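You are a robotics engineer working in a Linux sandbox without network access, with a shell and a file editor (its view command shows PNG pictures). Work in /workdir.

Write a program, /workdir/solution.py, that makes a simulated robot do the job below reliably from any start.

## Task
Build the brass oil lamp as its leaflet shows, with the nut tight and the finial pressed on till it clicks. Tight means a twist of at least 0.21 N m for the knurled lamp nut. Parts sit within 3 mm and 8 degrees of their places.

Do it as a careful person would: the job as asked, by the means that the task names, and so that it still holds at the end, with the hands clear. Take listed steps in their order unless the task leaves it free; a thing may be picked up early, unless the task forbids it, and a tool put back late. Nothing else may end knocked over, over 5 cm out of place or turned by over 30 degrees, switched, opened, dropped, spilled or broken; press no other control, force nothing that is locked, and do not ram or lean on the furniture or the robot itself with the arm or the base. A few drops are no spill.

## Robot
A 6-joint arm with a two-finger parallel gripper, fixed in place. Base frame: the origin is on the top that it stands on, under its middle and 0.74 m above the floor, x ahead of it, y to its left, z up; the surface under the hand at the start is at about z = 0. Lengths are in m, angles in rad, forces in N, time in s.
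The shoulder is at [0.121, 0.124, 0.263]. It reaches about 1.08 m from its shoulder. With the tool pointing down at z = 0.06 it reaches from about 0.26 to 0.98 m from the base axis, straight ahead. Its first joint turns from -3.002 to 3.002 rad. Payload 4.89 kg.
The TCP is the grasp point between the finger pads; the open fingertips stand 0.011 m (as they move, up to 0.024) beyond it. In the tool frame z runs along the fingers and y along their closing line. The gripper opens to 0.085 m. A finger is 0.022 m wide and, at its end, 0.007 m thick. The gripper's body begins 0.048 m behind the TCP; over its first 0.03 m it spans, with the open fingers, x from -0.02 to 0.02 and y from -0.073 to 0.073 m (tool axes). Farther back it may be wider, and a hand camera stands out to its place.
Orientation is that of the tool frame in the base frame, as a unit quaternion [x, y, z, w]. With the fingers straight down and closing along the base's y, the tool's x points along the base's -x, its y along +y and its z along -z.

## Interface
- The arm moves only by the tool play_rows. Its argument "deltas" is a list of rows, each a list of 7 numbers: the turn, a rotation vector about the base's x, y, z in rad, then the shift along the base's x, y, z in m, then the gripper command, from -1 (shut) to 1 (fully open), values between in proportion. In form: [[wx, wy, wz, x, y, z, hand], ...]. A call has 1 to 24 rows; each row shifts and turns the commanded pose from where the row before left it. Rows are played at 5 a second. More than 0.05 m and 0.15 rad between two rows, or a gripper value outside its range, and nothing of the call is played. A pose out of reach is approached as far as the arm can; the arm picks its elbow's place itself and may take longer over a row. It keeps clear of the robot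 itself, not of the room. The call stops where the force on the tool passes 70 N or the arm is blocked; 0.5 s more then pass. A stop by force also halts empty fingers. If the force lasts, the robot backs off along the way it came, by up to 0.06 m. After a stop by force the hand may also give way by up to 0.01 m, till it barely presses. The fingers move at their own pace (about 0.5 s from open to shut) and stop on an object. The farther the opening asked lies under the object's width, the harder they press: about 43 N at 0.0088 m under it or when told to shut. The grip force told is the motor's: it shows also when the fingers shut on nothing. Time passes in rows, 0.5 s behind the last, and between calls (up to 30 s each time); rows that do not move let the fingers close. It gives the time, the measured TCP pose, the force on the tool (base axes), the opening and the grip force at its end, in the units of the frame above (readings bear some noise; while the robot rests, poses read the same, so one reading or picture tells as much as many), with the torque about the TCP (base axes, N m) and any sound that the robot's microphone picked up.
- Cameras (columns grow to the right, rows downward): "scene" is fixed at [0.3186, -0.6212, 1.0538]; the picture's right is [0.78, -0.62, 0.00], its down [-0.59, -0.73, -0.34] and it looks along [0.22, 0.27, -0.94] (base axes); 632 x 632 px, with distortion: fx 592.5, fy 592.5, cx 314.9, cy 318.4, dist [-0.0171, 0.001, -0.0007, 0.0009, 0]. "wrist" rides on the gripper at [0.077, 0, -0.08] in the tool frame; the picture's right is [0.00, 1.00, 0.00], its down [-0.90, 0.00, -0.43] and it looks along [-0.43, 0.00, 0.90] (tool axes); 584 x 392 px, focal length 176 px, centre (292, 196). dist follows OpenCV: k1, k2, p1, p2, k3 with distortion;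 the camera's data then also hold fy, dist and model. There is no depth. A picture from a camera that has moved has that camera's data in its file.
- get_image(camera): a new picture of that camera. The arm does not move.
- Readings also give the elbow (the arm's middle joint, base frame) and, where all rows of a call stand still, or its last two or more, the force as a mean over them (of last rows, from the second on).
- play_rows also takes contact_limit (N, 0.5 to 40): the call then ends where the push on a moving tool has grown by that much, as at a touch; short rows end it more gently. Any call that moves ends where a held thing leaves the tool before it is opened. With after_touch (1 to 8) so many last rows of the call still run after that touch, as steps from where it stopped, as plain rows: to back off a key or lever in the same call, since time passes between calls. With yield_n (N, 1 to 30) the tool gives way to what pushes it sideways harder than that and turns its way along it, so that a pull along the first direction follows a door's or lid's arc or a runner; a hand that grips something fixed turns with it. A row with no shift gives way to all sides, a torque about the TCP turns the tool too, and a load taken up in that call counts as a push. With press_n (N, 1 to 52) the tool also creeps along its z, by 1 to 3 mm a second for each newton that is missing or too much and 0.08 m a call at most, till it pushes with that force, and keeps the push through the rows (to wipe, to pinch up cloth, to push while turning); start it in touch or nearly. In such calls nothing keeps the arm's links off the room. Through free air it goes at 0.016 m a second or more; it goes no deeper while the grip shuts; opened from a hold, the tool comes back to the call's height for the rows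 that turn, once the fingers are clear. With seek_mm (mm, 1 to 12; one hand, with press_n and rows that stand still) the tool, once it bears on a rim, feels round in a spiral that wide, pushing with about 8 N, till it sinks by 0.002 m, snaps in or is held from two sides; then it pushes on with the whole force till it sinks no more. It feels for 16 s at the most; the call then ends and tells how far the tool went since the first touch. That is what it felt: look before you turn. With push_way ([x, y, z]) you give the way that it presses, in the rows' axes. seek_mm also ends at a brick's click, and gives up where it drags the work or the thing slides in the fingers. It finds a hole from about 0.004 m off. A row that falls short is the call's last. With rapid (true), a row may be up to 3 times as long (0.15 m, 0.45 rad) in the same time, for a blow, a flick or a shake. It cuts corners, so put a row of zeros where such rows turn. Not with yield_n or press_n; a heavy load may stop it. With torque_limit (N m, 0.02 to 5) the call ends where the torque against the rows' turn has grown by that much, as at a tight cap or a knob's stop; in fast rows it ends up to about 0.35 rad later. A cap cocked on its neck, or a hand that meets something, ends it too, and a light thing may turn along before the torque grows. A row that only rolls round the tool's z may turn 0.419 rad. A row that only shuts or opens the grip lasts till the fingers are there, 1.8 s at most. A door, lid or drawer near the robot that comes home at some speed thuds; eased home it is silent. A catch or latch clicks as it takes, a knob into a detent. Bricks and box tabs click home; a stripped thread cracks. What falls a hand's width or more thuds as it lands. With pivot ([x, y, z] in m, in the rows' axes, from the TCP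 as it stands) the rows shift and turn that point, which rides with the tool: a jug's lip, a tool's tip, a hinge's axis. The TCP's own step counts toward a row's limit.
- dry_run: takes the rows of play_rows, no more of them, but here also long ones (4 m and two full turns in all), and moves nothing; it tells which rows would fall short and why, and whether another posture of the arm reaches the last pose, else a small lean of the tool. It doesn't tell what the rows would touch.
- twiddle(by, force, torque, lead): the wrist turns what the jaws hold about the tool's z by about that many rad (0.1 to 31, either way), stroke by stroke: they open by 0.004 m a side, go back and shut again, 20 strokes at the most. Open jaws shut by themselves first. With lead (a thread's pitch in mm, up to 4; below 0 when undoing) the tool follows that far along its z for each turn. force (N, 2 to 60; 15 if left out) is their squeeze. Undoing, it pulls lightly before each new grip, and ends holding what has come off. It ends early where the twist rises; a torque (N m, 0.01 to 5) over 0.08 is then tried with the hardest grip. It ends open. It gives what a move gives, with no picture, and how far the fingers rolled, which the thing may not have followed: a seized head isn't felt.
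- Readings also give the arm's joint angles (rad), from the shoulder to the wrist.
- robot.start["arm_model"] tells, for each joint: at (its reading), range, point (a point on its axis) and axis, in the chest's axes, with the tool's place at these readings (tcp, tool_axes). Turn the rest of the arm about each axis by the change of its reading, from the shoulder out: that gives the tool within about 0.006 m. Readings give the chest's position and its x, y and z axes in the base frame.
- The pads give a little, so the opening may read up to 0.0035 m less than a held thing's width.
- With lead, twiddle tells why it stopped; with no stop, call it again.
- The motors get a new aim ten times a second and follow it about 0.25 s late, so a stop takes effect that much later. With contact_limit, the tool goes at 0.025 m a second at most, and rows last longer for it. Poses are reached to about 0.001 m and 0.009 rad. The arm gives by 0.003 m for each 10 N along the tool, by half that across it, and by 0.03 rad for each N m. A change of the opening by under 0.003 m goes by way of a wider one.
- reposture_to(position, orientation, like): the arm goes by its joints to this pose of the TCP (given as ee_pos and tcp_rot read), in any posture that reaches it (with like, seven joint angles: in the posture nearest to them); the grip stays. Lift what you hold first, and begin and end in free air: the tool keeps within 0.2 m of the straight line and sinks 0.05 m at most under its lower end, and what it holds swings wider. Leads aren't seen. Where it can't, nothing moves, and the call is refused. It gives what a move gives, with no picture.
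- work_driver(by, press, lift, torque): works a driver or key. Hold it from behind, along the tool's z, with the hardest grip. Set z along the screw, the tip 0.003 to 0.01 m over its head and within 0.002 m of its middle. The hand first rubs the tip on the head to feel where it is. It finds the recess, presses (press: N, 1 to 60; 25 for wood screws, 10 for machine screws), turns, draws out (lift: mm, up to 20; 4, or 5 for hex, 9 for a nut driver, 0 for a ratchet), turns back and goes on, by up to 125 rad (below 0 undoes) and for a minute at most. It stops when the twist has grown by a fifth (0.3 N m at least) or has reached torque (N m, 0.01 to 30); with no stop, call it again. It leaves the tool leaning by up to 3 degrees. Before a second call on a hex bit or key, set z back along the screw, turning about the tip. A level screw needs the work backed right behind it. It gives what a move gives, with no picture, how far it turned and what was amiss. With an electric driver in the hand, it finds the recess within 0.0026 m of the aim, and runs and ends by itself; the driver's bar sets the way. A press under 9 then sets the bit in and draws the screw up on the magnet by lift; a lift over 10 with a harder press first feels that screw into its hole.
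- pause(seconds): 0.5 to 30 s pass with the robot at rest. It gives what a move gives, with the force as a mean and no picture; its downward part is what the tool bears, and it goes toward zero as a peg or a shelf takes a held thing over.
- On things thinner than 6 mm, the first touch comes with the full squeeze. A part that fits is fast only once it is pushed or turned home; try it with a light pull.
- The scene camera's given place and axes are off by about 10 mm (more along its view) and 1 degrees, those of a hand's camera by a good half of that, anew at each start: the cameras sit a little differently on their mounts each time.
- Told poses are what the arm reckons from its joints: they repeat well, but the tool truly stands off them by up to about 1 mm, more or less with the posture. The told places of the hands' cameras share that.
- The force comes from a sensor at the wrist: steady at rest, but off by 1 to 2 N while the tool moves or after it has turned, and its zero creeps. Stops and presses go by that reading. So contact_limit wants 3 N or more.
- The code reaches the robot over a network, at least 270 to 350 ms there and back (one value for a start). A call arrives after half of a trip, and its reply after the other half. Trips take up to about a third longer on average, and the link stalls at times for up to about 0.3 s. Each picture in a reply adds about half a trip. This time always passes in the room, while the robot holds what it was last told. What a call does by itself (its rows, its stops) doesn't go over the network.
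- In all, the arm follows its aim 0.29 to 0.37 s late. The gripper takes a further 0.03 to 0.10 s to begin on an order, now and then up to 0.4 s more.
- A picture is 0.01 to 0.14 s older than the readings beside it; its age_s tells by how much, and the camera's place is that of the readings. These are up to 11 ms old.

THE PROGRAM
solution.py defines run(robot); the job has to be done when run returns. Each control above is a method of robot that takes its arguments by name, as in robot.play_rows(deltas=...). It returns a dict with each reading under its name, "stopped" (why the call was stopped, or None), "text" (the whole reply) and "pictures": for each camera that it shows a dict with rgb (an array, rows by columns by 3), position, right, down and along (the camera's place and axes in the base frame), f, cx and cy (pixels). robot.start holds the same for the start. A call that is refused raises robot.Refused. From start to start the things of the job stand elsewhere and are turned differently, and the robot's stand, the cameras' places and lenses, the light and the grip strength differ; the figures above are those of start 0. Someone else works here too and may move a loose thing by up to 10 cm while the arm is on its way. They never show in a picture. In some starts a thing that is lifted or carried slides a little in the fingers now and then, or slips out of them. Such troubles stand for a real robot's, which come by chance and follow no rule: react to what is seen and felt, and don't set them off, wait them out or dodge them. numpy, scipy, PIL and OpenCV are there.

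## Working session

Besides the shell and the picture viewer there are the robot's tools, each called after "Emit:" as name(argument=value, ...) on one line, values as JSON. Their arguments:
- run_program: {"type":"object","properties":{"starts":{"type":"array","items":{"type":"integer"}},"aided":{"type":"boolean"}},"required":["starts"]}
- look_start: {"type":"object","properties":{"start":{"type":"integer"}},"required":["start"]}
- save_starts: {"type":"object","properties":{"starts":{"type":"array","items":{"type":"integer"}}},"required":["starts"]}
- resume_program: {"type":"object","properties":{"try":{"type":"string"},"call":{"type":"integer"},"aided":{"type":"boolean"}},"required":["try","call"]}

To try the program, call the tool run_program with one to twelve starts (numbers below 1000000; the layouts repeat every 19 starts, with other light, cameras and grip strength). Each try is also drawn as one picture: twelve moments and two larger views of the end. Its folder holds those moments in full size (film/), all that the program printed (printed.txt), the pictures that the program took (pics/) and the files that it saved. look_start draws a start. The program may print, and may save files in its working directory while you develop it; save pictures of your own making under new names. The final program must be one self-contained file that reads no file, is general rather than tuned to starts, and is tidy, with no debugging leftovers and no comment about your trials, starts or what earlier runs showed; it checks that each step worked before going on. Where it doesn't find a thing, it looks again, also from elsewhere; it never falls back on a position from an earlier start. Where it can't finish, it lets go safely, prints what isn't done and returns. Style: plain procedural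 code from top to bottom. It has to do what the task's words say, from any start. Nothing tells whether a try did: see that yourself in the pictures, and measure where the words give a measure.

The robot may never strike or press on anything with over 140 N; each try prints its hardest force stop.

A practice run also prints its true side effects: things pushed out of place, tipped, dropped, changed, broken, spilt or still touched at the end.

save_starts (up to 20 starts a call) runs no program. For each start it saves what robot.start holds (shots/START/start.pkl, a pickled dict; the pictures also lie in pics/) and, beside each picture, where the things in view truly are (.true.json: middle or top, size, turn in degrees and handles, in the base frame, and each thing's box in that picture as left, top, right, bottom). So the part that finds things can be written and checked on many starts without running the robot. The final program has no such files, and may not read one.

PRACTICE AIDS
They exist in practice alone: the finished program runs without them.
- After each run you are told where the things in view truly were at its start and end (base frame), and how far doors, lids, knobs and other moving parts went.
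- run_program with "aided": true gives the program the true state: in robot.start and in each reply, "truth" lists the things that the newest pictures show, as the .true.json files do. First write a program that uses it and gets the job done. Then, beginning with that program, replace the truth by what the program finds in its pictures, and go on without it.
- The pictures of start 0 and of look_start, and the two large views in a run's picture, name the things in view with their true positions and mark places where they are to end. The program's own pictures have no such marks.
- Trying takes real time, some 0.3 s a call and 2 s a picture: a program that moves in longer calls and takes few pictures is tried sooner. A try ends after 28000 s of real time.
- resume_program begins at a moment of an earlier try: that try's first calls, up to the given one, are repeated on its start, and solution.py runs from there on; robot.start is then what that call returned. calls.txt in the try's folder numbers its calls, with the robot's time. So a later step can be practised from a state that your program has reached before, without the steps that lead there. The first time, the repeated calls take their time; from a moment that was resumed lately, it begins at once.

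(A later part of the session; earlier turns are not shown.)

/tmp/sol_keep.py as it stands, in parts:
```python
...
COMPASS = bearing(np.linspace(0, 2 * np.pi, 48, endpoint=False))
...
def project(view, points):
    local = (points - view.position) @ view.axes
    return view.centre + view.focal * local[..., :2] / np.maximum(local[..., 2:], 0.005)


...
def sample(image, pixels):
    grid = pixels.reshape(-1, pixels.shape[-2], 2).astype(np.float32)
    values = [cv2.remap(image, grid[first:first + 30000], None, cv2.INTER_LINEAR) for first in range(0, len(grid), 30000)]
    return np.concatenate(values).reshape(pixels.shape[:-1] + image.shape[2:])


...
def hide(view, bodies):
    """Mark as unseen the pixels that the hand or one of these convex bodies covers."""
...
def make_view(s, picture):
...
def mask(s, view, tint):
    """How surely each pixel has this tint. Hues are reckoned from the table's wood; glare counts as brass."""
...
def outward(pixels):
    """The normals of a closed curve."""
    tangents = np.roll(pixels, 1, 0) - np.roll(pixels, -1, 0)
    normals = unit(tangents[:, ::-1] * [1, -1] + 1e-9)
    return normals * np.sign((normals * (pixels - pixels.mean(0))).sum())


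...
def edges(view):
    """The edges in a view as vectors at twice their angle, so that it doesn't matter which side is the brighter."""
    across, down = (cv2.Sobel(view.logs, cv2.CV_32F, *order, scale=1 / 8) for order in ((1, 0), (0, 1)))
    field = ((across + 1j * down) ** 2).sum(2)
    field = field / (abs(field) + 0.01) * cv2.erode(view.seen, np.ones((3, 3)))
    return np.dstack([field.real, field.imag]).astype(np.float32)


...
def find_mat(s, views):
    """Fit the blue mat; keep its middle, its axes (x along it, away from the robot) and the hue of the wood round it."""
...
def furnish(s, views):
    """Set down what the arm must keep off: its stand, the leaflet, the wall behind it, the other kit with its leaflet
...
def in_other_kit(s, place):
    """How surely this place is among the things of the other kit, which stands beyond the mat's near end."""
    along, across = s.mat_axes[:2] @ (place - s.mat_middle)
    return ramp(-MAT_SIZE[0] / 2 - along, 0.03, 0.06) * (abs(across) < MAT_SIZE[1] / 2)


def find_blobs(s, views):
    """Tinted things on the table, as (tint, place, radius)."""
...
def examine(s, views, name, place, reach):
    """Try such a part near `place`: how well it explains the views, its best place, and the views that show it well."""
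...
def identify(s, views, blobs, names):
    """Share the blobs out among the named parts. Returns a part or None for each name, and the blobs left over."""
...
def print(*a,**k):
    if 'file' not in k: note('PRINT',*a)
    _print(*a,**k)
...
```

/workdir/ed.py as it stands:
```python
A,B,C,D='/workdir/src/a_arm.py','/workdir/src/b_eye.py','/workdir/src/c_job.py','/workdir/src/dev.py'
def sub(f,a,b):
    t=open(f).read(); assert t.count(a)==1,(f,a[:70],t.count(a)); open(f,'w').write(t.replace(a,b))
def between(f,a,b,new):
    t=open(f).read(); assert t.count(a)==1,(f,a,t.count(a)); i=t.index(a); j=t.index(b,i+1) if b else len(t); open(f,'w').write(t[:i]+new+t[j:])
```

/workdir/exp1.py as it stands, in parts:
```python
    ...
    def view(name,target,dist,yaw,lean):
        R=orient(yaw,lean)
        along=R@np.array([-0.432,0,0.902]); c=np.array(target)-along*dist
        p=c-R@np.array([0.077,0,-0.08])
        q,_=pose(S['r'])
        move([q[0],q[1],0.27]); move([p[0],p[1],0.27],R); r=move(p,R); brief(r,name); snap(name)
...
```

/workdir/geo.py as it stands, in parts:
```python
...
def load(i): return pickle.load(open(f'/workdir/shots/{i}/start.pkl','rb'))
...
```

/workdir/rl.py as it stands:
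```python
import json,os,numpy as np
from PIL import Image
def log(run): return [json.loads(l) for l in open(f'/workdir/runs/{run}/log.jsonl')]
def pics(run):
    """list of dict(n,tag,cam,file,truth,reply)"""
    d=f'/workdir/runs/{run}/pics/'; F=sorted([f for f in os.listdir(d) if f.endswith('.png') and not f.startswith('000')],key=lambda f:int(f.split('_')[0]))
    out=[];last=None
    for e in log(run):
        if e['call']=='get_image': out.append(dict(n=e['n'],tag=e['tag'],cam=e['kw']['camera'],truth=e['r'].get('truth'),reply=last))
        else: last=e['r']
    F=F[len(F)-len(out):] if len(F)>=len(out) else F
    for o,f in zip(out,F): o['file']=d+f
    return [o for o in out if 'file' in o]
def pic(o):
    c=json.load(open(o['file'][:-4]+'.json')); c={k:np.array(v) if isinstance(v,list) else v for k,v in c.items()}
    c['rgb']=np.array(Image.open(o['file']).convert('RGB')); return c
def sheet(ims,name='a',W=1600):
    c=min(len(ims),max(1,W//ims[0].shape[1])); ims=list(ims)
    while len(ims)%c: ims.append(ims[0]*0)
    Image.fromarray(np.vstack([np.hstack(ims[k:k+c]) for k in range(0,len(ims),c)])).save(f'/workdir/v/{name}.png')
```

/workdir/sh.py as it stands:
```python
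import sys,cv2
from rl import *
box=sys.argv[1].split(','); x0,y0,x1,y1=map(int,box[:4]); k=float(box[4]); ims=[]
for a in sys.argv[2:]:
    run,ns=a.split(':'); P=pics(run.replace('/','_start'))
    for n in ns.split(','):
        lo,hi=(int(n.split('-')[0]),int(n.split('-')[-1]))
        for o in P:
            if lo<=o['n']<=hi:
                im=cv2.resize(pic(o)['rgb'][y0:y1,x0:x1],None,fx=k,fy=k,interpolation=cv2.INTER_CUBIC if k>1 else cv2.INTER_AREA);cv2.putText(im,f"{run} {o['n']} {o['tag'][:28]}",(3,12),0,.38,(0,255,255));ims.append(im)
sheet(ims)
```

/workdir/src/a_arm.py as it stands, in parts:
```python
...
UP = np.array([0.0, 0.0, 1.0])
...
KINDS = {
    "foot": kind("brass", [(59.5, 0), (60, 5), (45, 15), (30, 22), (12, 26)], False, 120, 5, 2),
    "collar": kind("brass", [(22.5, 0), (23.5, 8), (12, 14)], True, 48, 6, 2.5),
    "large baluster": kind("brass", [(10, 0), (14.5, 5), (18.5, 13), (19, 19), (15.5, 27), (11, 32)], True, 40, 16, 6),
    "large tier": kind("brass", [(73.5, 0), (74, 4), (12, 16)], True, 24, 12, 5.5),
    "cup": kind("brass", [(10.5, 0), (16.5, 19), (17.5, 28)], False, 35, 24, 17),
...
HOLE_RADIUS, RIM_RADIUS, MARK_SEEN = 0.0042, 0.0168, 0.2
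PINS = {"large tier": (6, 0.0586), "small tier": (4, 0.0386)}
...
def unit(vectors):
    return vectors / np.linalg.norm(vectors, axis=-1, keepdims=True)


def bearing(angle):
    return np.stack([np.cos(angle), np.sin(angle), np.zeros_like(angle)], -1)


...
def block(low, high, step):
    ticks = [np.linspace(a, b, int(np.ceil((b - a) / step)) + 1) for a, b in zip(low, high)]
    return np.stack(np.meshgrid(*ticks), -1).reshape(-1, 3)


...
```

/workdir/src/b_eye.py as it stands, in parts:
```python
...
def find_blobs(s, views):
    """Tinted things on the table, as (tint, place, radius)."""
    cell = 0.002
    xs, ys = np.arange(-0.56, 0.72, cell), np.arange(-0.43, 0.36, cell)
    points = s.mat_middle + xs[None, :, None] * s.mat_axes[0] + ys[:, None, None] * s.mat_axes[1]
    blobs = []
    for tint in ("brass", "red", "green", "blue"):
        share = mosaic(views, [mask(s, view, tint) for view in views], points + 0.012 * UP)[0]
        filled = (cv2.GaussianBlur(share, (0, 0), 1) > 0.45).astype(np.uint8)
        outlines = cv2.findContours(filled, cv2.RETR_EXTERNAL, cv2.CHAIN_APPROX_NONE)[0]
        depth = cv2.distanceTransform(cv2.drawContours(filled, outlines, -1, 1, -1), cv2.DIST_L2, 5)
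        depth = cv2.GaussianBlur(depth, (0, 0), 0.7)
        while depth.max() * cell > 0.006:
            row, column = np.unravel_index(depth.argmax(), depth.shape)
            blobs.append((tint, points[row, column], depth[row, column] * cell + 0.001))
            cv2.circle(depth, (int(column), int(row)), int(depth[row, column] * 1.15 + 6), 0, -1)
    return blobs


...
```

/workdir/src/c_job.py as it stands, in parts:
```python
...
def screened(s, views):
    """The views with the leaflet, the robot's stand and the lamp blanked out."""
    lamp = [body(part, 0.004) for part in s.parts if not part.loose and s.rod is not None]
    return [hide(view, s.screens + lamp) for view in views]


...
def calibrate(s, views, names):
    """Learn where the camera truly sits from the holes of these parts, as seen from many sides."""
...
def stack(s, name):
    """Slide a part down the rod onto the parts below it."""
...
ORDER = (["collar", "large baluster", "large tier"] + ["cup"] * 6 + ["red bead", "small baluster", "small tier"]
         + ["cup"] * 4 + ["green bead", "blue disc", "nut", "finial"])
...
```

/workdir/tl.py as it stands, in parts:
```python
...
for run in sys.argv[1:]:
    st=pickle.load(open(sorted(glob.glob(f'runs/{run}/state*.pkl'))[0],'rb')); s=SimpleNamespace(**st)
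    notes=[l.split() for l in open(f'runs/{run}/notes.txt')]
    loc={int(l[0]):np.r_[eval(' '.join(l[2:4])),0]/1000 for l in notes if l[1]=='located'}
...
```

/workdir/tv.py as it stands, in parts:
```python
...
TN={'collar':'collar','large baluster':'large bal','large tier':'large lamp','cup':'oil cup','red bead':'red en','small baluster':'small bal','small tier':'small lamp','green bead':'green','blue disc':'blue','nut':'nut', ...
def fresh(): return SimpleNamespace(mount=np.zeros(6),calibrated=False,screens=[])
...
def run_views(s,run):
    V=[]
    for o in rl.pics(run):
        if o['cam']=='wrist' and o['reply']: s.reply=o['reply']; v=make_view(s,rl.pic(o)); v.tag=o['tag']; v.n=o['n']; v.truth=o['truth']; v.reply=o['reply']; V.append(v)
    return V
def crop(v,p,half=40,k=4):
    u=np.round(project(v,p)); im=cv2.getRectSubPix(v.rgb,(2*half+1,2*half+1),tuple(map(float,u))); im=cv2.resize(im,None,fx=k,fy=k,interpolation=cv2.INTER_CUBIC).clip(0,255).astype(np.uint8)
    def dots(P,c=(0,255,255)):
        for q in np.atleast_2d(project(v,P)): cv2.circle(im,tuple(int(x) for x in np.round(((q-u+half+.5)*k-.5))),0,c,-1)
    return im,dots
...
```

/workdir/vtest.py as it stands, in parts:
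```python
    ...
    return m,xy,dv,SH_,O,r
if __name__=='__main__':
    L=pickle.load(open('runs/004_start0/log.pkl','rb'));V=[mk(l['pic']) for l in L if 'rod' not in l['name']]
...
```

Emit:
run_program(starts=[0,5,6,7], aided=true)

```text
start 0: the program ran to its end; ended at 974 s after 439 calls; force stops 0; side effects: none; picture: runs/019_start0/film.png
truly, at the start (base frame, m): lamp foot middle [0.617, -0.26, 0.1], turned -45.0 degrees; wide brass collar middle [0.591, -0.046, 0.007], turned 96.0 degrees; large baluster middle [0.85, -0.374, 0.016], turned 67.0 degrees; large lamp tier middle [0.435, -0.095, 0.008], turned -42.0 degrees; oil cup middle [0.808, -0.295, 0.014], turned 137.0 degrees; oil cup middle [0.757, -0.676, 0.014], turned -58.0 degrees; oil cup middle [0.613, -0.413, 0.014], turned 125.0 degrees; oil cup middle [0.489, -0.37, 0.014], turned 88.0 degrees; oil cup middle [0.633, -0.578, 0.014], turned -145.0 degrees; oil cup middle [0.751, -0.45, 0.014], turned -72.0 degrees; red enamel bead middle [0.729, -0.162, 0.009], turned -81.0 degrees; small baluster middle [0.792, -0.222, 0.012], turned 155.0 degrees; small lamp tier middle [0.517, 0.095, 0.008], turned -35.0 degrees; oil cup middle [0.637, -0.141, 0.014], turned -5.0 degrees; oil cup middle [0.746, -0.367, 0.014], turned -115.0 degrees; oil cup middle [0.882, -0.507, 0.014], turned -158.0 degrees
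truly, at the end (base frame, m): lamp foot middle [0.709, -0.272, 0.1], turned -45.0 degrees; wide brass collar middle [0.574, -0.092, 0.022], turned -37.0 degrees; large baluster middle [0.395, -0.367, 0.018], turned 123.0 degrees; large lamp tier middle [0.435, -0.095, 0.008], turned -42.0 degrees; oil cup middle [0.808, -0.295, 0.014], turned 137.0 degrees; oil cup middle [0.757, -0.676, 0.014], turned -58.0 degrees; oil cup middle [0.613, -0.413, 0.014], turned 125.0 degrees; oil cup middle [0.501, -0.312, 0.015], turned 174.0 degrees; oil cup middle [0.633, -0.578, 0.014], turned -145.0 degrees; oil cup middle [0.751, -0.45, 0.014], turned -72.0 degrees; red enamel bead middle [0.304, -0.277, 0.015], turned -43.0 degrees; small baluster middle [0.473, -0.221, 0.013], turned -71.0 degrees; small lamp tier middle [0.517, 0.095, 0.008], turned -35.0 degrees; oil cup middle [0.625, -0.142, 0.015], turned 120.0 degrees; oil cup middle [0.746, -0.367, 0.014], turned -115.0 degrees; oil cup middle [0.882, -0.507, 0.014], turned -158.0 degrees

start 5: the program crashed; ended at 47 s after 19 calls; force stops 0; side effects: none; picture: runs/019_start5/film.png
truly, at the start (base frame, m): lamp foot middle [0.51, -0.426, 0.1], turned -58.0 degrees; wide brass collar middle [0.708, -0.341, 0.007], turned -60.0 degrees; large baluster middle [0.798, -0.239, 0.016], turned 29.0 degrees; large lamp tier middle [0.312, -0.143, 0.008], turned 27.0 degrees; oil cup middle [0.937, -0.528, 0.014], turned -73.0 degrees; oil cup middle [0.611, -0.491, 0.014], turned -94.0 degrees; oil cup middle [0.757, -0.391, 0.014], turned 28.0 degrees; oil cup middle [0.783, -0.452, 0.014], turned 164.0 degrees; oil cup middle [0.591, -0.309, 0.014], turned 44.0 degrees; oil cup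 middle [0.742, -0.524, 0.014], turned 94.0 degrees; red enamel bead middle [0.665, -0.111, 0.009], turned -125.0 degrees; small baluster middle [0.744, -0.171, 0.012], turned -82.0 degrees; small lamp tier middle [0.461, 0.061, 0.008], turned 121.0 degrees; oil cup middle [0.827, -0.366, 0.014], turned 32.0 degrees; oil cup middle [0.67, -0.207, 0.014], turned -75.0 degrees; oil cup middle [1.056, -0.253, 0.014], turned -21.0 degrees
truly, at the end (base frame, m): lamp foot middle [0.51, -0.426, 0.1], turned -58.0 degrees; wide brass collar middle [0.708, -0.341, 0.007], turned -60.0 degrees; large baluster middle [0.798, -0.239, 0.016], turned 29.0 degrees; large lamp tier middle [0.312, -0.143, 0.008], turned 27.0 degrees; oil cup middle [0.937, -0.528, 0.014], turned -73.0 degrees; oil cup middle [0.611, -0.491, 0.014], turned -94.0 degrees; oil cup middle [0.757, -0.391, 0.014], turned 28.0 degrees; oil cup middle [0.783, -0.452, 0.014], turned 164.0 degrees; oil cup middle [0.591, -0.309, 0.014], turned 44.0 degrees; oil cup middle [0.742, -0.524, 0.014], turned 94.0 degrees; small baluster middle [0.744, -0.171, 0.012], turned -82.0 degrees; small lamp tier middle [0.461, 0.061, 0.008], turned 121.0 degrees; oil cup middle [0.827, -0.366, 0.014], turned 32.0 degrees; oil cup middle [0.67, -0.207, 0.014], turned -75.0 degrees; oil cup middle [1.056, -0.253, 0.014], turned -21.0 degrees; oil cup middle [0.847, -0.482, 0.014], turned 165.0 degrees
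Traceback (most recent call last):
  File "solution.py", line 1303, in run
    find_table(s); survey(s); save(s)
                   ~~~~~~^^^
  File "solution.py", line 1241, in wrapper
    r=f(*a,**k)
  File "solution.py", line 796, in survey
    raise Trouble("the lamp's foot was not found")
<run_path>.Trouble: the lamp's foot was not found

start 6: the program crashed; ended at 814 s after 371 calls; force stops 0; side effects: none; picture: runs/019_start6/film.png
truly, at the start (base frame, m): lamp foot middle [0.567, -0.357, 0.1], turned 92.0 degrees; wide brass collar middle [0.434, -0.267, 0.007], turned 100.0 degrees; large baluster middle [0.606, -0.605, 0.016], turned -128.0 degrees; large lamp tier middle [0.318, -0.157, 0.008], turned -51.0 degrees; oil cup middle [0.752, -0.292, 0.014], turned 157.0 degrees; oil cup middle [0.57, -0.542, 0.014], turned -49.0 degrees; oil cup middle [0.865, -0.303, 0.014], turned 8.0 degrees; oil cup middle [1.045, -0.306, 0.014], turned 94.0 degrees; oil cup middle [0.899, -0.51, 0.014], turned 178.0 degrees; oil cup middle [0.775, -0.47, 0.014], turned -37.0 degrees; red enamel bead middle [0.374, 0.037, 0.009], turned 112.0 degrees; small baluster middle [0.82, -0.343, 0.012], turned 44.0 degrees; small lamp tier middle [0.556, 0.129, 0.008], turned -164.0 degrees; oil cup middle [0.627, -0.205, 0.014], turned 68.0 degrees; oil cup middle [0.716, -0.52, 0.014], turned -8.0 degrees; oil cup middle [1.003, -0.238, 0.014], turned -107.0 degrees
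truly, at the end (base frame, m): lamp foot middle [0.567, -0.357, 0.1], turned 92.0 degrees; wide brass collar middle [0.462, -0.202, 0.022], turned 7.0 degrees; large baluster middle [0.616, -0.597, 0.016], turned -116.0 degrees; large lamp tier middle [0.318, -0.157, 0.008], turned -51.0 degrees; oil cup middle [0.752, -0.292, 0.014], turned 157.0 degrees; oil cup middle [0.57, -0.542, 0.014], turned -49.0 degrees; oil cup middle [0.865, -0.303, 0.014], turned 8.0 degrees; oil cup middle [1.045, -0.306, 0.014], turned 94.0 degrees; oil cup middle [0.899, -0.51, 0.014], turned 178.0 degrees; oil cup middle [0.775, -0.47, 0.014], turned -37.0 degrees; red enamel bead middle [0.404, -0.366, 0.015], turned -147.0 degrees; small baluster middle [0.815, -0.341, 0.012], turned 56.0 degrees; small lamp tier middle [0.556, 0.129, 0.008], turned -164.0 degrees; oil cup middle [0.332, -0.291, 0.015], turned 3.0 degrees; oil cup middle [0.716, -0.52, 0.014], turned -8.0 degrees; oil cup middle [1.003, -0.238, 0.014], turned -107.0 degrees
Traceback (most recent call last):
  File "solution.py", line 1316, in run
    robot.tag='end'; save(s); survey(s); save(s)
                              ~~~~~~^^^
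  File "solution.py", line 1241, in wrapper
    r=f(*a,**k)
  File "solution.py", line 805, in survey
    views += [look_at(s, place, 0.2, turn) for _, place, _ in s.unknown[:4] for turn in (-0.8, 0.8)]
              ~~~~~~~^^^^^^^^^^^^^^^^^^^^^
  File "solution.py", line 732, in look_at
    travel(s, stance)
    ~~~~~~^^^^^^^^^^^
  File "solution.py", line 269, in travel
    if not play(s, rows_through(s, path_through(best))):
           ~~~~^^^^^^^^^^^^^^^^^^^^^^^^^^^^^^^^^^^^^^^^
  File "solution.py", line 191, in play
    raise Trouble("the arm does not reach there")
<run_path>.Trouble: the arm does not reach there

start 7: the program ran to its end; ended at 910 s after 409 calls; force stops 0; side effects: none; picture: runs/019_start7/film.png
truly, at the start (base frame, m): lamp foot middle [0.533, -0.199, 0.1], turned -139.0 degrees; wide brass collar middle [0.299, -0.232, 0.007], turned -152.0 degrees; large baluster middle [0.624, -0.549, 0.016], turned 180.0 degrees; large lamp tier middle [0.341, -0.024, 0.008], turned -45.0 degrees; oil cup middle [0.395, -0.288, 0.014], turned 74.0 degrees; oil cup middle [0.99, -0.275, 0.014], turned -64.0 degrees; oil cup middle [0.717, -0.46, 0.014], turned -129.0 degrees; oil cup middle [0.765, -0.38, 0.014], turned 25.0 degrees; oil cup middle [0.906, -0.438, 0.014], turned 35.0 degrees; oil cup middle [0.569, -0.306, 0.014], turned 141.0 degrees; red enamel bead middle [0.599, -0.089, 0.009], turned -70.0 degrees; small baluster middle [0.635, -0.401, 0.012], turned -3.0 degrees; small lamp tier middle [0.453, 0.197, 0.008], turned 27.0 degrees; oil cup middle [0.829, -0.449, 0.014], turned 160.0 degrees; oil cup middle [0.8, -0.233, 0.014], turned -156.0 degrees; oil cup middle [0.657, -0.06, 0.014], turned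 147.0 degrees
truly, at the end (base frame, m): lamp foot middle [0.533, -0.199, 0.1], turned -139.0 degrees; wide brass collar middle [0.25, -0.195, 0.007], turned -115.0 degrees; large baluster middle [0.625, -0.55, 0.016], turned 179.0 degrees; large lamp tier middle [0.341, -0.024, 0.008], turned -45.0 degrees; oil cup middle [0.395, -0.288, 0.014], turned 74.0 degrees; oil cup middle [0.99, -0.275, 0.014], turned -64.0 degrees; oil cup middle [0.717, -0.46, 0.014], turned -129.0 degrees; oil cup middle [0.765, -0.38, 0.014], turned 25.0 degrees; oil cup middle [0.906, -0.438, 0.014], turned 35.0 degrees; oil cup middle [0.531, -0.441, 0.015], turned -101.0 degrees; red enamel bead middle [0.289, -0.288, 0.009], turned -2.0 degrees; small baluster middle [0.44, -0.418, 0.013], turned -90.0 degrees; small lamp tier middle [0.453, 0.197, 0.008], turned 27.0 degrees; oil cup middle [0.829, -0.449, 0.014], turned 160.0 degrees; oil cup middle [0.8, -0.233, 0.014], turned -156.0 degrees; oil cup middle [0.455, -0.332, 0.015], turned 0.0 degrees
```

```bash
cd /workdir; for k in 0 5 6 7; do echo "-- $k"; grep "tip\|TROUBLE\|survey\|HEARD" runs/019_start$k/notes.txt | cut -c1-200; done; python - <<'E'
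import rl,numpy as np
last=None
for e in rl.log('019_start0'):
    for t in e['r'].get('truth') or []:
        if t['name']=='lamp foot':
            if last and t['centre']!=last[1]: print(last,e['n'],e['tag'],t['centre'],e['r'].get('ee_pos'))
            last=(e['n'],t['centre'])
for e in rl.log('019_start6'):
    k=[k for k in e['r'] if 'out of reach' in k]
    if k: print(e['n'],e['r'][k[0]],e['r']['joint angles'],e['r']['ee_pos'])
E
```

```text
-- 0
29 survey [('cup', 0.52), ('finial', 0.52)] found 20 of 20 unknown []
48 tip cup 10.98 [225.0, -48.0] [502.58, -304.85, 0.0]
84 tip large baluster 10.96 [22.5, -48.0] [389.44, -361.42, 0.0]
123 tip collar 10.96 [52.5, -48.0] [573.29, -92.72, 0.0]
160 tip finial 10.92 [195.0, -48.0] [658.14, -488.7, 0.0]
197 tip red bead 10.98 [217.5, -48.0] [304.59, -276.57, 0.0]
233 tip small baluster 11.0 [210.0, -48.0] [474.29, -220.0, 0.0]
270 tip blue disc 10.99 [150.0, -48.0] [488.44, -432.13, 0.0]
309 tip nut 10.51 [120.0, -60.0] [573.29, -205.86, 0.0]
346 tip green bead 10.73 [120.0, -48.0] [573.29, -347.28, 0.0]
385 tip cup 10.1 [157.5, -48.0] [629.86, -149.29, 0.0]
439 survey [('green b', 0.42), ('finial', 0.48)] found 13 of 20 unknown [('brass', [397.0, -368.0], 17), ('brass', [507.0, -312.0], 14), ('brass', [476.0, -221.0], 13), ('brass', [633.0, -144.0], 13),
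-- 5
-- 6
30 survey [] found 20 of 20 unknown [('brass', [165.0, 67.0], 9)]
48 tip cup 10.98 [105.0, -48.0] [330.76, -296.68, 0.0]
85 TROUBLE large baluster the large baluster could not be lifted
105 tip collar 10.98 [277.5, -48.0] [460.59, -201.05, 0.0]
143 tip finial 10.99 [292.5, -48.0] [644.74, -191.73, 0.0]
180 tip red bead 10.96 [135.0, -48.0] [399.59, -369.22, 0.0]
219 TROUBLE small baluster the small baluster could not be lifted
239 TROUBLE blue disc the blue disc could not be lifted
259 tip nut 10.9 [270.0, -48.0] [738.89, -378.1, 0.0]
297 tip green bead 10.73 [255.0, -48.0] [546.89, -146.72, 0.0]
333 tip cup 9.27 [270.0, -48.0] [636.6, -502.75, 0.0]
-- 7
30 survey [('finial', 0.68)] found 20 of 20 unknown [('red', [353.0, 228.0], 11), ('green', [292.0, 170.0], 12)]
49 tip cup 4.78 [225.0, -78.0] [535.88, -389.44, 0.0]
86 tip large baluster 4.91 [7.5, -78.0] [422.78, -392.41, 0.0]
86 TROUBLE large baluster no clear way for the arm
109 tip collar 4.91 [210.0, -78.0] [234.19, -213.43, 0.0]
150 tip finial 4.16 [225.0, -78.0] [346.54, -182.2, 0.0]
188 tip red bead 4.92 [30.0, -78.0] [306.72, -282.27, 0.0]
194 TROUBLE red bead no clear way for the arm
215 tip small baluster 4.63 [7.5, -78.0] [422.78, -392.41, 0.0]
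221 TROUBLE small baluster no clear way for the arm
243 tip blue disc 1.33 [210.0, -78.0] [634.47, -372.72, 0.0]
281 tip nut 4.75 [255.0, -78.0] [468.97, 4.92, 0.0]
320 tip green bead 4.84 [142.5, -78.0] [527.0, -50.15, 0.0]
357 tip cup -2.62 [210.0, -78.0] [477.85, -334.38, 0.0]
409 survey [('collar', 0.7), ('finial', 0.54)] found 17 of 20 unknown [('brass', [536.0, -442.0], 14), ('brass', [458.0, -326.0], 14), ('brass', [439.0, -416.0], 13)]
(9, [0.617, -0.26, 0.1]) 10 :travel<look_at<survey [0.709, -0.272, 0.1] [0.6922, -0.2545, 0.2682]
371 row 21 (row 21: the arm would meet the robot's body; short by 0.008 m and 0.0 rad) [0.492, -0.267, 0.0, 2.649, 1.857, 2.065, 2.461] [0.1724, 0.0822, 0.1542]
```

```bash
cd /workdir && cat runs/019_start5/notes.txt | cut -c1-200; python sh.py 0,0,584,392,0.66 019/5:1-19
```

```text
19 mount [-2.75, 3.83, -2.99, 1.4, 3.3, 7.11]
```

View /workdir/v/a.png

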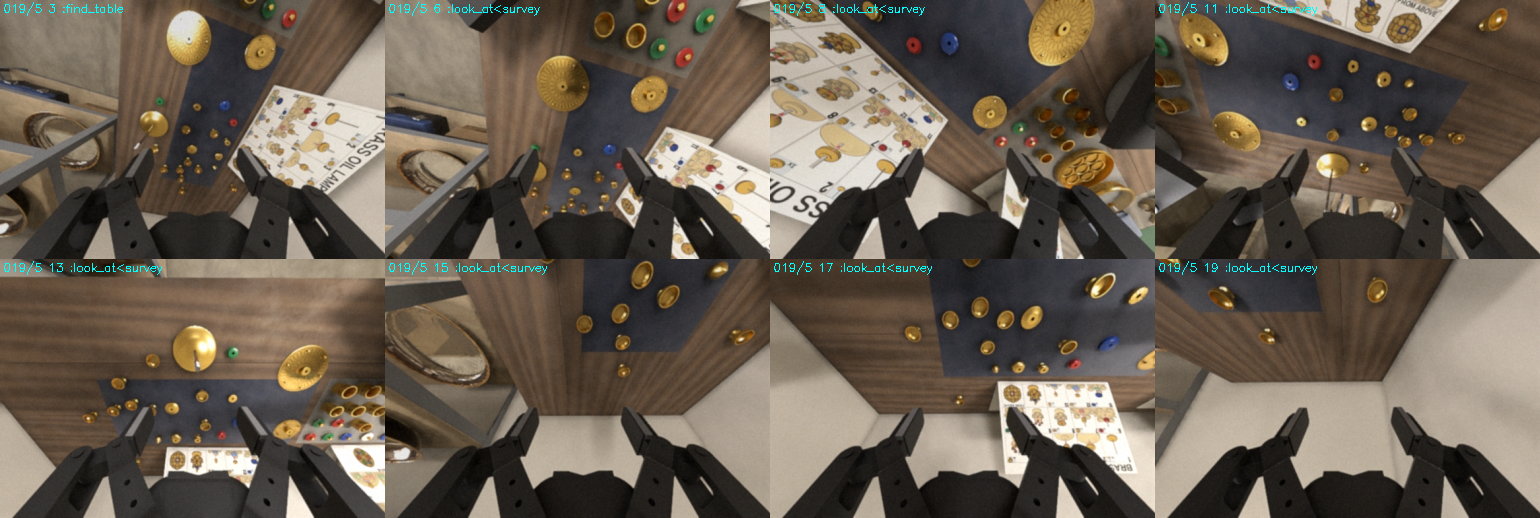

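```bash
cd /workdir && cat > ts.py <<'E'
exec(open('/workdir/tv.py').read()+open('/workdir/src/c_job.py').read())
import sys
run=sys.argv[1]
s=fresh(); s.parts=[]; s.rod=None; s.needed=list(ORDER)
V=[v for v in run_views(s,run)]
T=[v for v in V if 'find_table' in v.tag]; views=[v for v in V if 'survey' in v.tag][:7]
print(find_mat(s,T),s.mat_middle,s.mat_axes[0]); furnish(s,T)
calibrate(s, screened(s, views), [name for name in s.needed if name in PINS or KINDS[name].tint != "brass"])
print(find_mat(s, [hide(view, []) for view in views]),s.mat_middle,s.mat_axes[0],s.wood); furnish(s,views)
blobs=find_blobs(s,screened(s,views))
names=s.needed+['foot']
parts,others=identify(s,views,blobs,names)
for n,p in zip(names,parts):
    if not p or p.score<.7 or n in PINS or n=='foot': print(n,p and (p.place*1000,round(p.score,2)))
print([(t,(p*1000).round(),round(r*1000)) for t,p,r in others if in_other_kit(s,p)<1])
for t,p,r in blobs:
    if r>.035:
        print(p,r,[(n,round(examine(s,views,n,p,.005)[0],2)) for n in ('foot','large tier','small tier')])
E
python ts.py 019_start5
```

```text
True [ 0.64 -0.22  0.  ] [ 0.73 -0.69 -0.  ]
True [ 0.64 -0.22  0.  ] [ 0.69 -0.73 -0.  ] [0.21 0.22]
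large tier (array([ 311.11, -143.78,    0.  ]), np.float64(0.85))
small tier (array([459.87,  60.63,   0.  ]), np.float64(0.94))
cup (array([1055.11, -254.21,    0.  ]), np.float64(0.51))
finial (array([ 854.19, -283.88,    0.  ]), np.float64(0.61))
foot None
[('brass', array([ 497., -442.,    0.]), 41), ('brass', array([ 550., -423.,    0.]), 24), ('brass', array([ 501., -386.,    0.]), 22), ('brass', array([168.,  67.,   0.]), 16), ('brass', array([ 550., -461.,    0.]), 11), ('brass', array([ 465., -395.,    0.]), 10)]
[ 0.31 -0.14  0.  ] 0.070573084 [('foot', np.float64(0.11)), ('large tier', np.float64(0.85)), ('small tier', np.float64(0.26))]
[0.46 0.06 0.  ] 0.0500771 [('foot', np.float64(0.11)), ('large tier', np.float64(0.27)), ('small tier', np.float64(0.94))]
[ 0.5  -0.44  0.  ] 0.040784366 [('foot', np.float64(0.22)), ('large tier', np.float64(0.15)), ('small tier', np.float64(0.19))]
```

```bash
cd /workdir && python - <<'E'
from ed import *
sub(B,'''        filled = (cv2.GaussianBlur(share, (0, 0), 1) > 0.45).astype(np.uint8)
''','''        filled = (cv2.GaussianBlur(share, (0, 0), 1) > 0.45).astype(np.uint8)
        filled = cv2.morphologyEx(filled, cv2.MORPH_CLOSE, cv2.getStructuringElement(cv2.MORPH_ELLIPSE, (7, 7)))
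''')
E
python ts.py 019_start5 | tail -5; cat > tipdata.py <<'E'
exec(open('/workdir/tv.py').read()+open('/workdir/src/c_job.py').read())
import glob
def tipsets(run):
    st=pickle.load(open(sorted(glob.glob(f'runs/{run}/state*.pkl'),key=lambda f:int(f.split('state')[1][:-4]))[0],'rb')); s=SimpleNamespace(**st)
    tips=[l for l in open(f'runs/{run}/notes.txt') if l.split()[1]=='tip']
    P=[o for o in rl.pics(run) if o['tag'].endswith(':look_at') or o['tag'].endswith(':look_at<run')]
    out=[]
    for k in range(0,len(P)-5,6):
        G=P[k:k+6]; name=G[0]['tag'].split(':')[0]
        l=[t for t in tips if int(t.split()[0])<G[0]['n']][-1]; place=np.array(eval(l[l.rindex('['):]))/1000
        V=[]
        for o in G: s.reply=o['reply']; V.append(make_view(s,rl.pic(o)))
        T=[t for o in G for t in o['truth'] if TN[name] in t['name'] and np.linalg.norm(np.array(t['centre'])-place)<.08]
        out.append((name,place,V,T[0] if T else None))
    return s,out
if __name__=='__main__':
    import sys
    ims=[]
    for run in sys.argv[1:]:
        s,S=tipsets(run)
        for name,place,V,T in S:
            print(run,name,T and (np.round((np.array(T['centre'])-place)*1000),T['tilt'],T['yaw']))
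            p=np.array(T['centre']) if T else place+.012*UP
            ims+= [crop(v,p,32,2)[0] for v in V]
    rl.sheet(ims,W=1560)
E
python tipdata.py 019_start0 019_start7
```

```text
foot (array([ 506.88, -427.35,    0.  ]), np.float64(0.52))
[('brass', array([168.,  67.,   0.]), 16)]
[ 0.31 -0.14  0.  ] 0.070573084 [('foot', np.float64(0.11)), ('large tier', np.float64(0.85)), ('small tier', np.float64(0.26))]
[ 0.5  -0.43  0.  ] 0.053178094 [('foot', np.float64(0.52)), ('large tier', np.float64(0.15)), ('small tier', np.float64(0.25))]
[0.46 0.06 0.  ] 0.0500771 [('foot', np.float64(0.11)), ('large tier', np.float64(0.27)), ('small tier', np.float64(0.94))]
019_start0 cup (array([-2., -7., 15.]), 70, 174.0)
019_start0 large baluster (array([ 6., -6., 18.]), 84, 123.0)
019_start0 collar (array([ 1.,  1., 22.]), 90, -37.0)
019_start0 finial None
019_start0 red bead (array([-1., -0., 15.]), 86, -43.0)
019_start0 small baluster (array([-1., -1., 13.]), 85, -71.0)
019_start0 blue disc None
019_start0 nut None
019_start0 green bead None
019_start0 cup (array([-5.,  7., 15.]), 70, 120.0)
019_start7 cup (array([ -5., -52.,  15.]), 71, -101.0)
019_start7 collar (array([16., 18.,  7.]), 180, -115.0)
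019_start7 finial None
019_start7 blue disc None
019_start7 nut None
019_start7 green bead None
019_start7 cup (array([-23.,   2.,  15.]), 70, 0.0)
```

View /workdir/v/a.png

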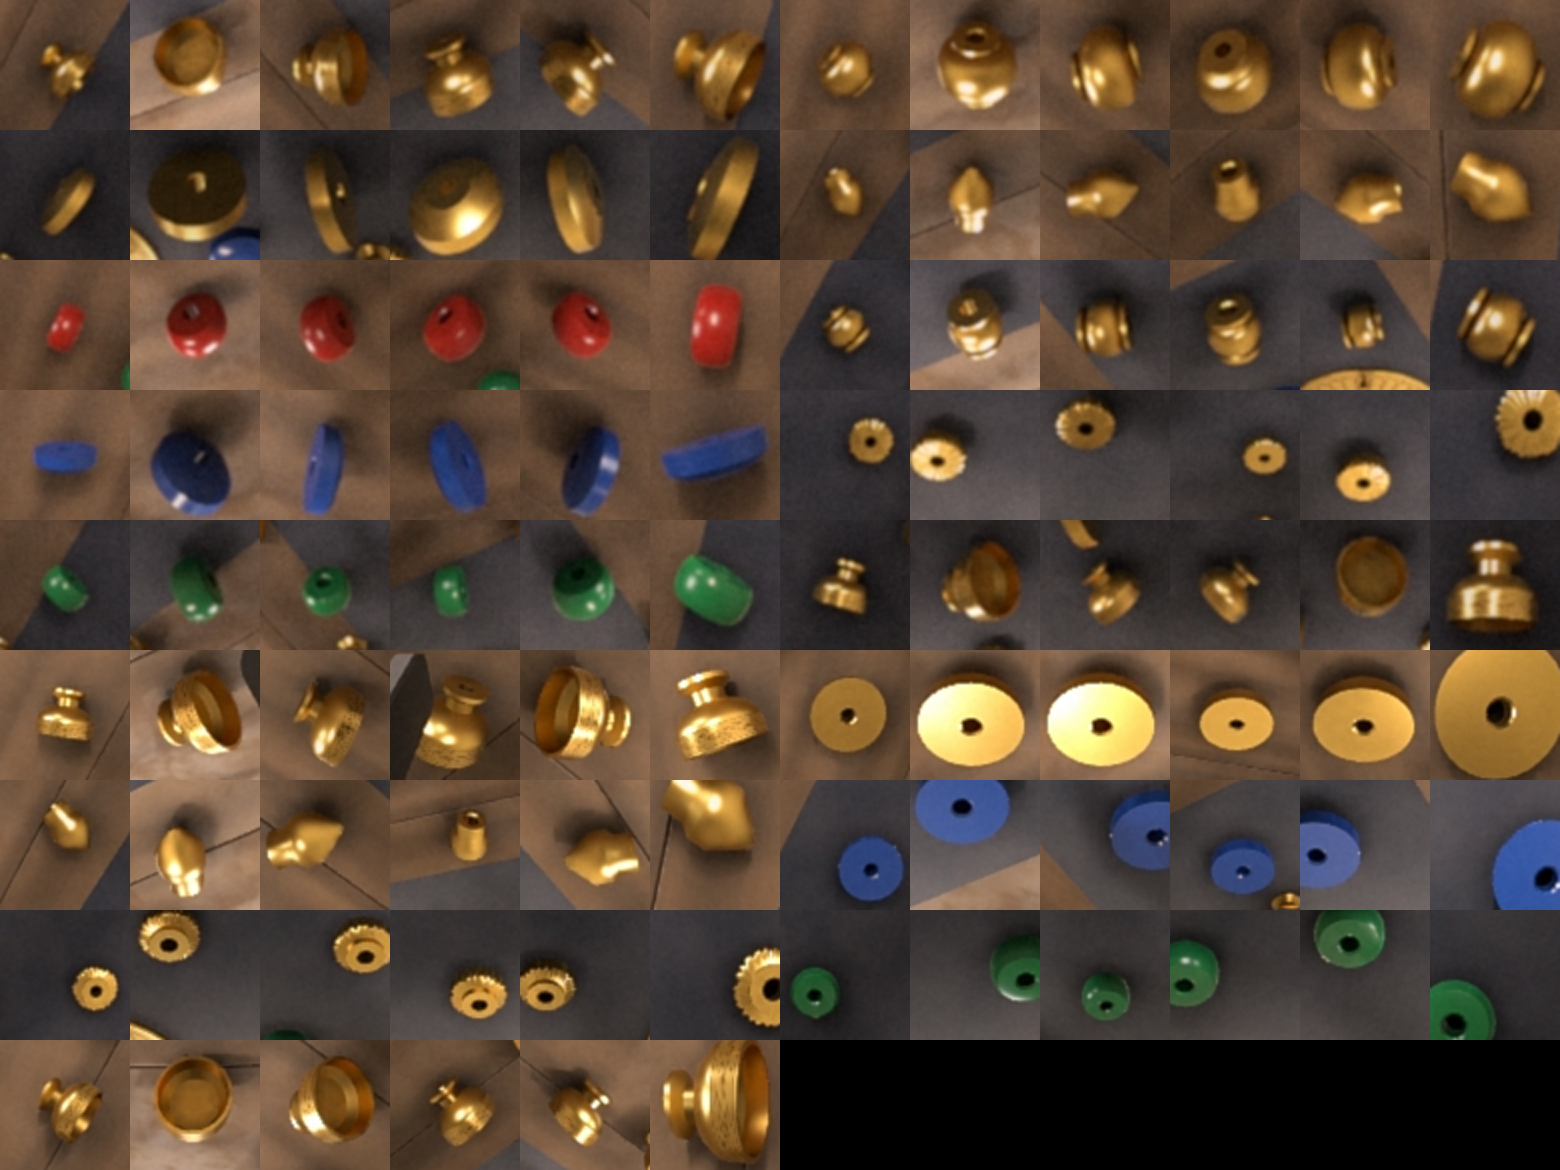

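```bash
cd /workdir; cat > tp2.py <<'E'
exec(open('/workdir/tipdata.py').read().split("if __name__")[0])
def resting_rings(name, axis):
    shape = KINDS[name]
    across = unit(np.cross(axis, [0.36, 0.8, 0.48]))
    circle = COMPASS[:, :1] * across + COMPASS[:, 1:2] * np.cross(axis, across)
    rings = np.array([radius * circle + (height - shape.height / 2) * axis for radius, height in shape.outline])
    return rings - rings[..., 2].min() * UP
def pose_answers(s, view, name, axis, places, field):
    shape, place = KINDS[name], places.mean(0)
    rings = place + resting_rings(name, axis)
    middle = rings.mean((0, 1))
    shifts = (project(view, places - place + middle) - project(view, middle))[:, None]
    pixels, normals = project(view, rings.reshape(-1, 3)), COMPASS[:, :2]
    pixels = pixels[(pixels @ normals.T).argmax(0)] + 0.4 * normals
    share = mask(s, view, shape.tint)
    seen=sample(view.seen,pixels[None])[0]
    a = ((sample(share, shifts + pixels - 1.2 * normals) - sample(share, shifts + pixels + 1.2 * normals))*seen).mean(1)
    def along(pixels,normals):
        doubled = np.stack([normals[:, 0] ** 2 - normals[:, 1] ** 2, 2 * normals[:, 0] * normals[:, 1]], 1)
        return (sample(field, shifts + pixels) * doubled).sum(2).mean(1)
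    e=along(pixels,normals); f=0*a; h=0*a
    for ring, facing, holed in ((rings[0], -axis, name!='cup'), (rings[-1], axis, shape.hole)):
        centre = ring.mean(0)
        if unit(view.position - centre) @ facing > 0.3 and np.linalg.norm(ring[0]-centre)>.003:
            px=project(view,ring); f=f+along(px,outward(px))-BASE
            if holed: px=project(view,centre+HOLE_RADIUS*unit(ring-centre)); h=h+along(px,outward(px))-BASE
    return np.array([a,e,f,h])
BASE=.2
TILTS=np.radians([0,180]+[70]*24+[90]*24+[110]*24); AZ=np.radians([0,0]+list(range(0,360,15))*3)
AXES=np.sin(TILTS)[:,None]*bearing(AZ)+np.cos(TILTS)[:,None]*UP
def fit(s,V,name,place,W=np.array([1,.5,.4,.4])):
    F=[edges(v) for v in V]; R=[]
    for ax in AXES:
        p=place
        for span,step in ((.008,.001),(.0008,.0004)):
            places=p+block((-span,-span,0),(span,span,0),step)
            A=np.mean([pose_answers(s,v,name,ax,places,f) for v,f in zip(V,F)],0); k=(W@A).argmax(); p=places[k]
        R.append((W@A[:,k],p,A[:,k]))
    return R
if __name__=='__main__':
    import sys
    for run in sys.argv[1:]:
        s,S=tipsets(run)
        for name,place,V,T in S:
            t0=time.time()
            b=min([b for b in find_blobs(s,V) if b[0]==KINDS[name].tint],key=lambda b:np.linalg.norm(b[1]-(np.array(T['centre']) if T else place)))
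            R=fit(s,V[1:],name,b[1]); sc=np.array([r[0] for r in R]); k=sc.argmax()
            far=(AXES@AXES[k]<.7)&((AXES@AXES[k]>-.7)|(not('bal' in name or 'bead' in name))); k2=np.where(far,sc,-9).argmax()
            print(run[-1],name.ljust(15),T and T['tilt'],'|',np.degrees([TILTS[k],AZ[k]]),round(sc[k],2),R[k][2],'rival',np.degrees([TILTS[k2],AZ[k2]]),round(sc[k2],2),'up',round(sc[0],2),'blob',((R[k][1]-b[1])[:2]*1000).round(),round(b[2]*1000),'err',T and ((R[k][1]-T['centre'])[:2]*1000).round(1),round(time.time()-t0,1))
E
python tp2.py 019_start0 019_start6 019_start7
```

```text
0 cup             70 | [70. 30.] 0.73 [0.4  0.5  0.21 0.  ] rival [ 70. 150.] 0.51 up 0.29 blob [-7. -2.] 14 err [ 0.6 -0.1] 2.1
0 large baluster  84 | [ 90. 195.] 0.92 [0.56 0.55 0.07 0.14] rival [ 70. 105.] 0.79 up 0.59 blob [-2.  1.] 18 err [ 2.3 -0.9] 2.3
0 collar          90 | [ 90. 240.] 0.51 [0.27 0.38 0.11 0.03] rival [90. 60.] 0.47 up 0.0 blob [-2. -4.] 11 err [ 1.5 -0.5] 2.3
0 finial          None | [90. 15.] 0.92 [ 0.65  0.46  0.1  -0.02] rival [ 70. 195.] 0.66 up 0.53 blob [ 1. -0.] 12 err None 2.0
0 red bead        86 | [ 90. 210.] 0.89 [0.45 0.57 0.27 0.12] rival [110. 165.] 0.58 up 0.25 blob [ 2. -2.] 10 err [ 1.2 -0.2] 2.3
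0 small baluster  85 | [90. 30.] 0.64 [0.3  0.53 0.17 0.01] rival [0. 0.] 0.48 up 0.48 blob [-1.  0.] 13 err [ 1.7 -0.4] 2.3
0 blue disc       None | [ 90. 330.] 0.59 [0.28 0.5  0.07 0.08] rival [ 90. 150.] 0.56 up -0.02 blob [0. 2.] 10 err None 2.3
0 nut             None | [0. 0.] 1.39 [0.48 0.77 0.59 0.72] rival [180.   0.] 0.72 up 1.39 blob [-2. -0.] 13 err None 2.0
0 green bead      None | [ 90. 120.] 1.22 [0.79 0.59 0.19 0.15] rival [110.  45.] 0.69 up 0.39 blob [-3. -1.] 12 err None 1.8
0 cup             70 | [ 70. 345.] 0.82 [0.42 0.64 0.21 0.  ] rival [ 70. 210.] 0.56 up 0.36 blob [-5.  3.] 14 err [ 1.1 -0.4] 1.5
6 cup             71 | [ 70. 285.] 1.03 [0.58 0.62 0.34 0.  ] rival [ 70. 165.] 0.52 up 0.32 blob [-2.  4.] 13 err [-0.3  1.1] 1.7
6 collar          90 | [ 90. 105.] 0.62 [0.33 0.46 0.13 0.03] rival [ 90. 285.] 0.5 up 0.01 blob [-1.  3.] 11 err [-0.9 -0.3] 1.7
6 finial          None | [ 90. 105.] 0.96 [0.64 0.53 0.11 0.02] rival [ 70. 300.] 0.66 up 0.45 blob [0. 1.] 12 err None 1.5
6 red bead        94 | [ 90. 135.] 1.0 [0.53 0.59 0.27 0.18] rival [110. 270.] 0.55 up 0.25 blob [-1.  1.] 12 err [-0.1  0.1] 1.6
6 nut             None | [ 90. 120.] 0.63 [ 0.4   0.45  0.09 -0.06] rival [ 90. 285.] 0.62 up 0.39 blob [0. 2.] 8 err None 1.6
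6 green bead      None | [ 90. 255.] 1.44 [0.83 0.73 0.21 0.42] rival [ 70. 210.] 0.73 up 0.34 blob [-1.  1.] 11 err None 1.6
6 cup             0 | [0. 0.] 0.82 [0.45 0.54 0.26 0.  ] rival [ 90. 345.] 0.44 up 0.82 blob [1. 4.] 18 err [-0.4  1.2] 1.4
7 cup             71 | [ 70. 330.] 0.78 [0.44 0.48 0.25 0.  ] rival [ 90. 195.] 0.43 up 0.31 blob [-5.  2.] 14 err [-0.2  0.8] 1.3
7 collar          180 | [180.   0.] 1.17 [0.48 0.7  0.25 0.6 ] rival [0. 0.] 0.61 up 0.61 blob [-2. -0.] 25 err [-1.   1.4] 1.5
7 finial          None | [90. 30.] 0.85 [ 0.63  0.39  0.07 -0.  ] rival [ 70. 225.] 0.67 up 0.49 blob [-0. -0.] 12 err None 1.3
7 blue disc       None | [180.   0.] 1.66 [0.78 0.82 0.61 0.57] rival [0. 0.] 0.68 up 0.68 blob [-1. -0.] 22 err None 1.5
7 nut             None | [180.   0.] 1.2 [0.45 0.7  0.24 0.75] rival [0. 0.] 0.98 up 0.98 blob [1. 1.] 14 err None 1.5
7 green bead      None | [0. 0.] 1.31 [0.66 0.69 0.09 0.66] rival [ 70. 165.] 0.47 up 1.31 blob [0. 0.] 16 err None 1.5
7 cup             70 | [70. 45.] 1.08 [0.63 0.59 0.37 0.  ] rival [110. 225.] 0.54 up 0.34 blob [-4. -4.] 14 err [0.3 0.6] 1.3
```

```bash
cd /workdir && cat > tp3.py <<'E'
exec(open('/workdir/tp2.py').read().split("if __name__")[0])
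from scipy.optimize import minimize
import collections
W=np.array([1,.5,.4,.4]); G=collections.defaultdict(list)
for run in ('019_start0','019_start6','019_start7'):
    s,S=tipsets(run)
    for name,place,V,T in S:
        b=min([b for b in find_blobs(s,V) if b[0]==KINDS[name].tint],key=lambda b:np.linalg.norm(b[1]-(np.array(T['centre']) if T else place)))
        R=fit(s,V[1:],name,b[1]); k=int(np.argmax([r[0] for r in R]))
        V=V[1:]; F=[edges(v) for v in V]
        G[name].append(dict(s=s,V=V,F=F,x=np.r_[R[k][1][:2]*1000,0,np.degrees(TILTS[k]),np.degrees(AZ[k])]))
def sc(g,name,x):
    t,a=np.radians(x[3:]); ax=np.sin(t)*bearing(a)+np.cos(t)*UP
    return W@np.mean([pose_answers(g['s'],v,name,ax,x[None,:3]/1000,f) for v,f in zip(g['V'],g['F'])],0)[:,0]
for name,L in G.items():
    for it in range(2):
        for g in L:
            flat=g['x'][3] in(0,180); st=np.array([1,1,1,5,5])*([1,1,0,0,0] if flat else 1); best=sc(g,name,g['x'])
            for k in (1,.5,.25):
                for _ in range(3):
                    for i in range(5):
                        for sg in (1,-1):
                            if st[i]:
                                x=g['x'].copy(); x[i]+=sg*k*st[i]; v=sc(g,name,x)
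                                if v>best: best=v; g['x']=x
            g['best']=best
        O=KINDS[name].outline; tot=lambda:sum(sc(g,name,g['x']) for g in L); best=tot()
        if it==0: print(name,'before',[(g['x'][2:].round(1).tolist(),round(g['best'],2)) for g in L])
        for k in (2,1,.5):
            for _ in range(2):
                for i in range(len(O)):
                    for j in ((0,) if i in(0,len(O)-1) else (0,1)):
                        for sg in (1,-1):
                            O[i,j]+=sg*k/1000; v=tot()
                            if v>best+.005: best=v
                            else: O[i,j]-=sg*k/1000
    print('   ',(O*1000).round(1).tolist(),[round(sc(g,name,g['x']),2) for g in L])
E
python tp3.py
```

```text
Traceback (most recent call last):
  File "/workdir/tp3.py", line 1, in <module>
    exec(open('/workdir/tp2.py').read().split("if __name__")[0])
    ~~~~^^^^^^^^^^^^^^^^^^^^^^^^^^^^^^^^^^^^^^^^^^^^^^^^^^^^^^^^
  File "<string>", line 1
    exec(open('/workdir/tipdata.py').read().split("
                                                  ^
SyntaxError: unterminated string literal (detected at line 1)
```

```bash
cd /workdir && sed -i '1s/.*/exec(open("\/workdir\/tp2.py").read().rsplit("if __name__",1)[0])/' tp3.py && python tp3.py
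```

```text
cup before [([0.2, 71.2, 37.5], np.float64(0.87)), ([-1.2, 70.0, 345.0], np.float64(0.85)), ([0.8, 72.5, 285.0], np.float64(1.05)), ([0.0, 0.0, 0.0], np.float64(0.83)), ([1.0, 71.2, 335.0], np.float64(0.93)), ([0.0, 70.0, 45.0], np.float64(1.08))]
    [[10.0, 0.0], [16.5, 18.0], [16.5, 28.0]] [np.float64(1.07), np.float64(1.01), np.float64(1.22), np.float64(0.76), np.float64(1.04), np.float64(1.13)]
large baluster before [([-0.2, 85.0, 197.5], np.float64(1.0))]
    [[10.0, 0.0], [12.5, 5.0], [18.5, 14.0], [19.0, 17.0], [14.5, 27.0], [11.0, 32.0]] [np.float64(1.04)]
collar before [([-0.8, 90.0, 233.7], np.float64(0.67)), ([-1.0, 88.8, 96.3], np.float64(0.77)), ([0.0, 180.0, 0.0], np.float64(1.17))]
    [[23.5, 0.0], [23.0, 7.0], [11.0, 14.0]] [np.float64(0.71), np.float64(0.81), np.float64(1.53)]
finial before [([1.0, 93.8, 12.5], np.float64(0.95)), ([1.0, 91.2, 111.3], np.float64(1.12)), ([1.8, 92.5, 27.5], np.float64(1.05))]
    [[7.5, 0.0], [11.0, 14.0], [10.5, 21.0], [4.0, 31.0], [0.5, 34.0]] [np.float64(1.0), np.float64(1.14), np.float64(1.08)]
red bead before [([-1.0, 92.5, 213.8], np.float64(0.99)), ([-2.0, 87.5, 135.0], np.float64(1.19))]
    [[10.0, 0.0], [14.0, 3.5], [15.5, 9.5], [12.5, 17.0]] [np.float64(1.28), np.float64(1.43)]
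small baluster before [([0.0, 87.5, 31.2], np.float64(0.66))]
    [[9.5, 0.0], [13.0, 10.0], [13.0, 14.0], [10.0, 24.0]] [np.float64(0.93)]
blue disc before [([-2.5, 88.8, 331.2], np.float64(0.74)), ([0.0, 180.0, 0.0], np.float64(1.66))]
    [[21.0, 0.0], [20.8, 7.5], [10.0, 13.3]] [np.float64(0.75), np.float64(1.7)]
nut before [([0.0, 0.0, 0.0], np.float64(1.4)), ([-0.2, 87.5, 117.5], np.float64(0.66)), ([0.0, 180.0, 0.0], np.float64(1.2))]
    [[9.0, 0.0], [11.5, 2.5], [13.5, 13.2]] [np.float64(1.47), np.float64(0.72), np.float64(1.3)]
green bead before [([0.0, 86.2, 121.2], np.float64(1.24)), ([0.0, 85.0, 257.5], np.float64(1.51)), ([0.0, 0.0, 0.0], np.float64(1.31))]
    [[10.5, 0.0], [14.0, 3.5], [15.0, 12.0], [12.5, 17.0]] [np.float64(1.21), np.float64(1.51), np.float64(1.44)]
```

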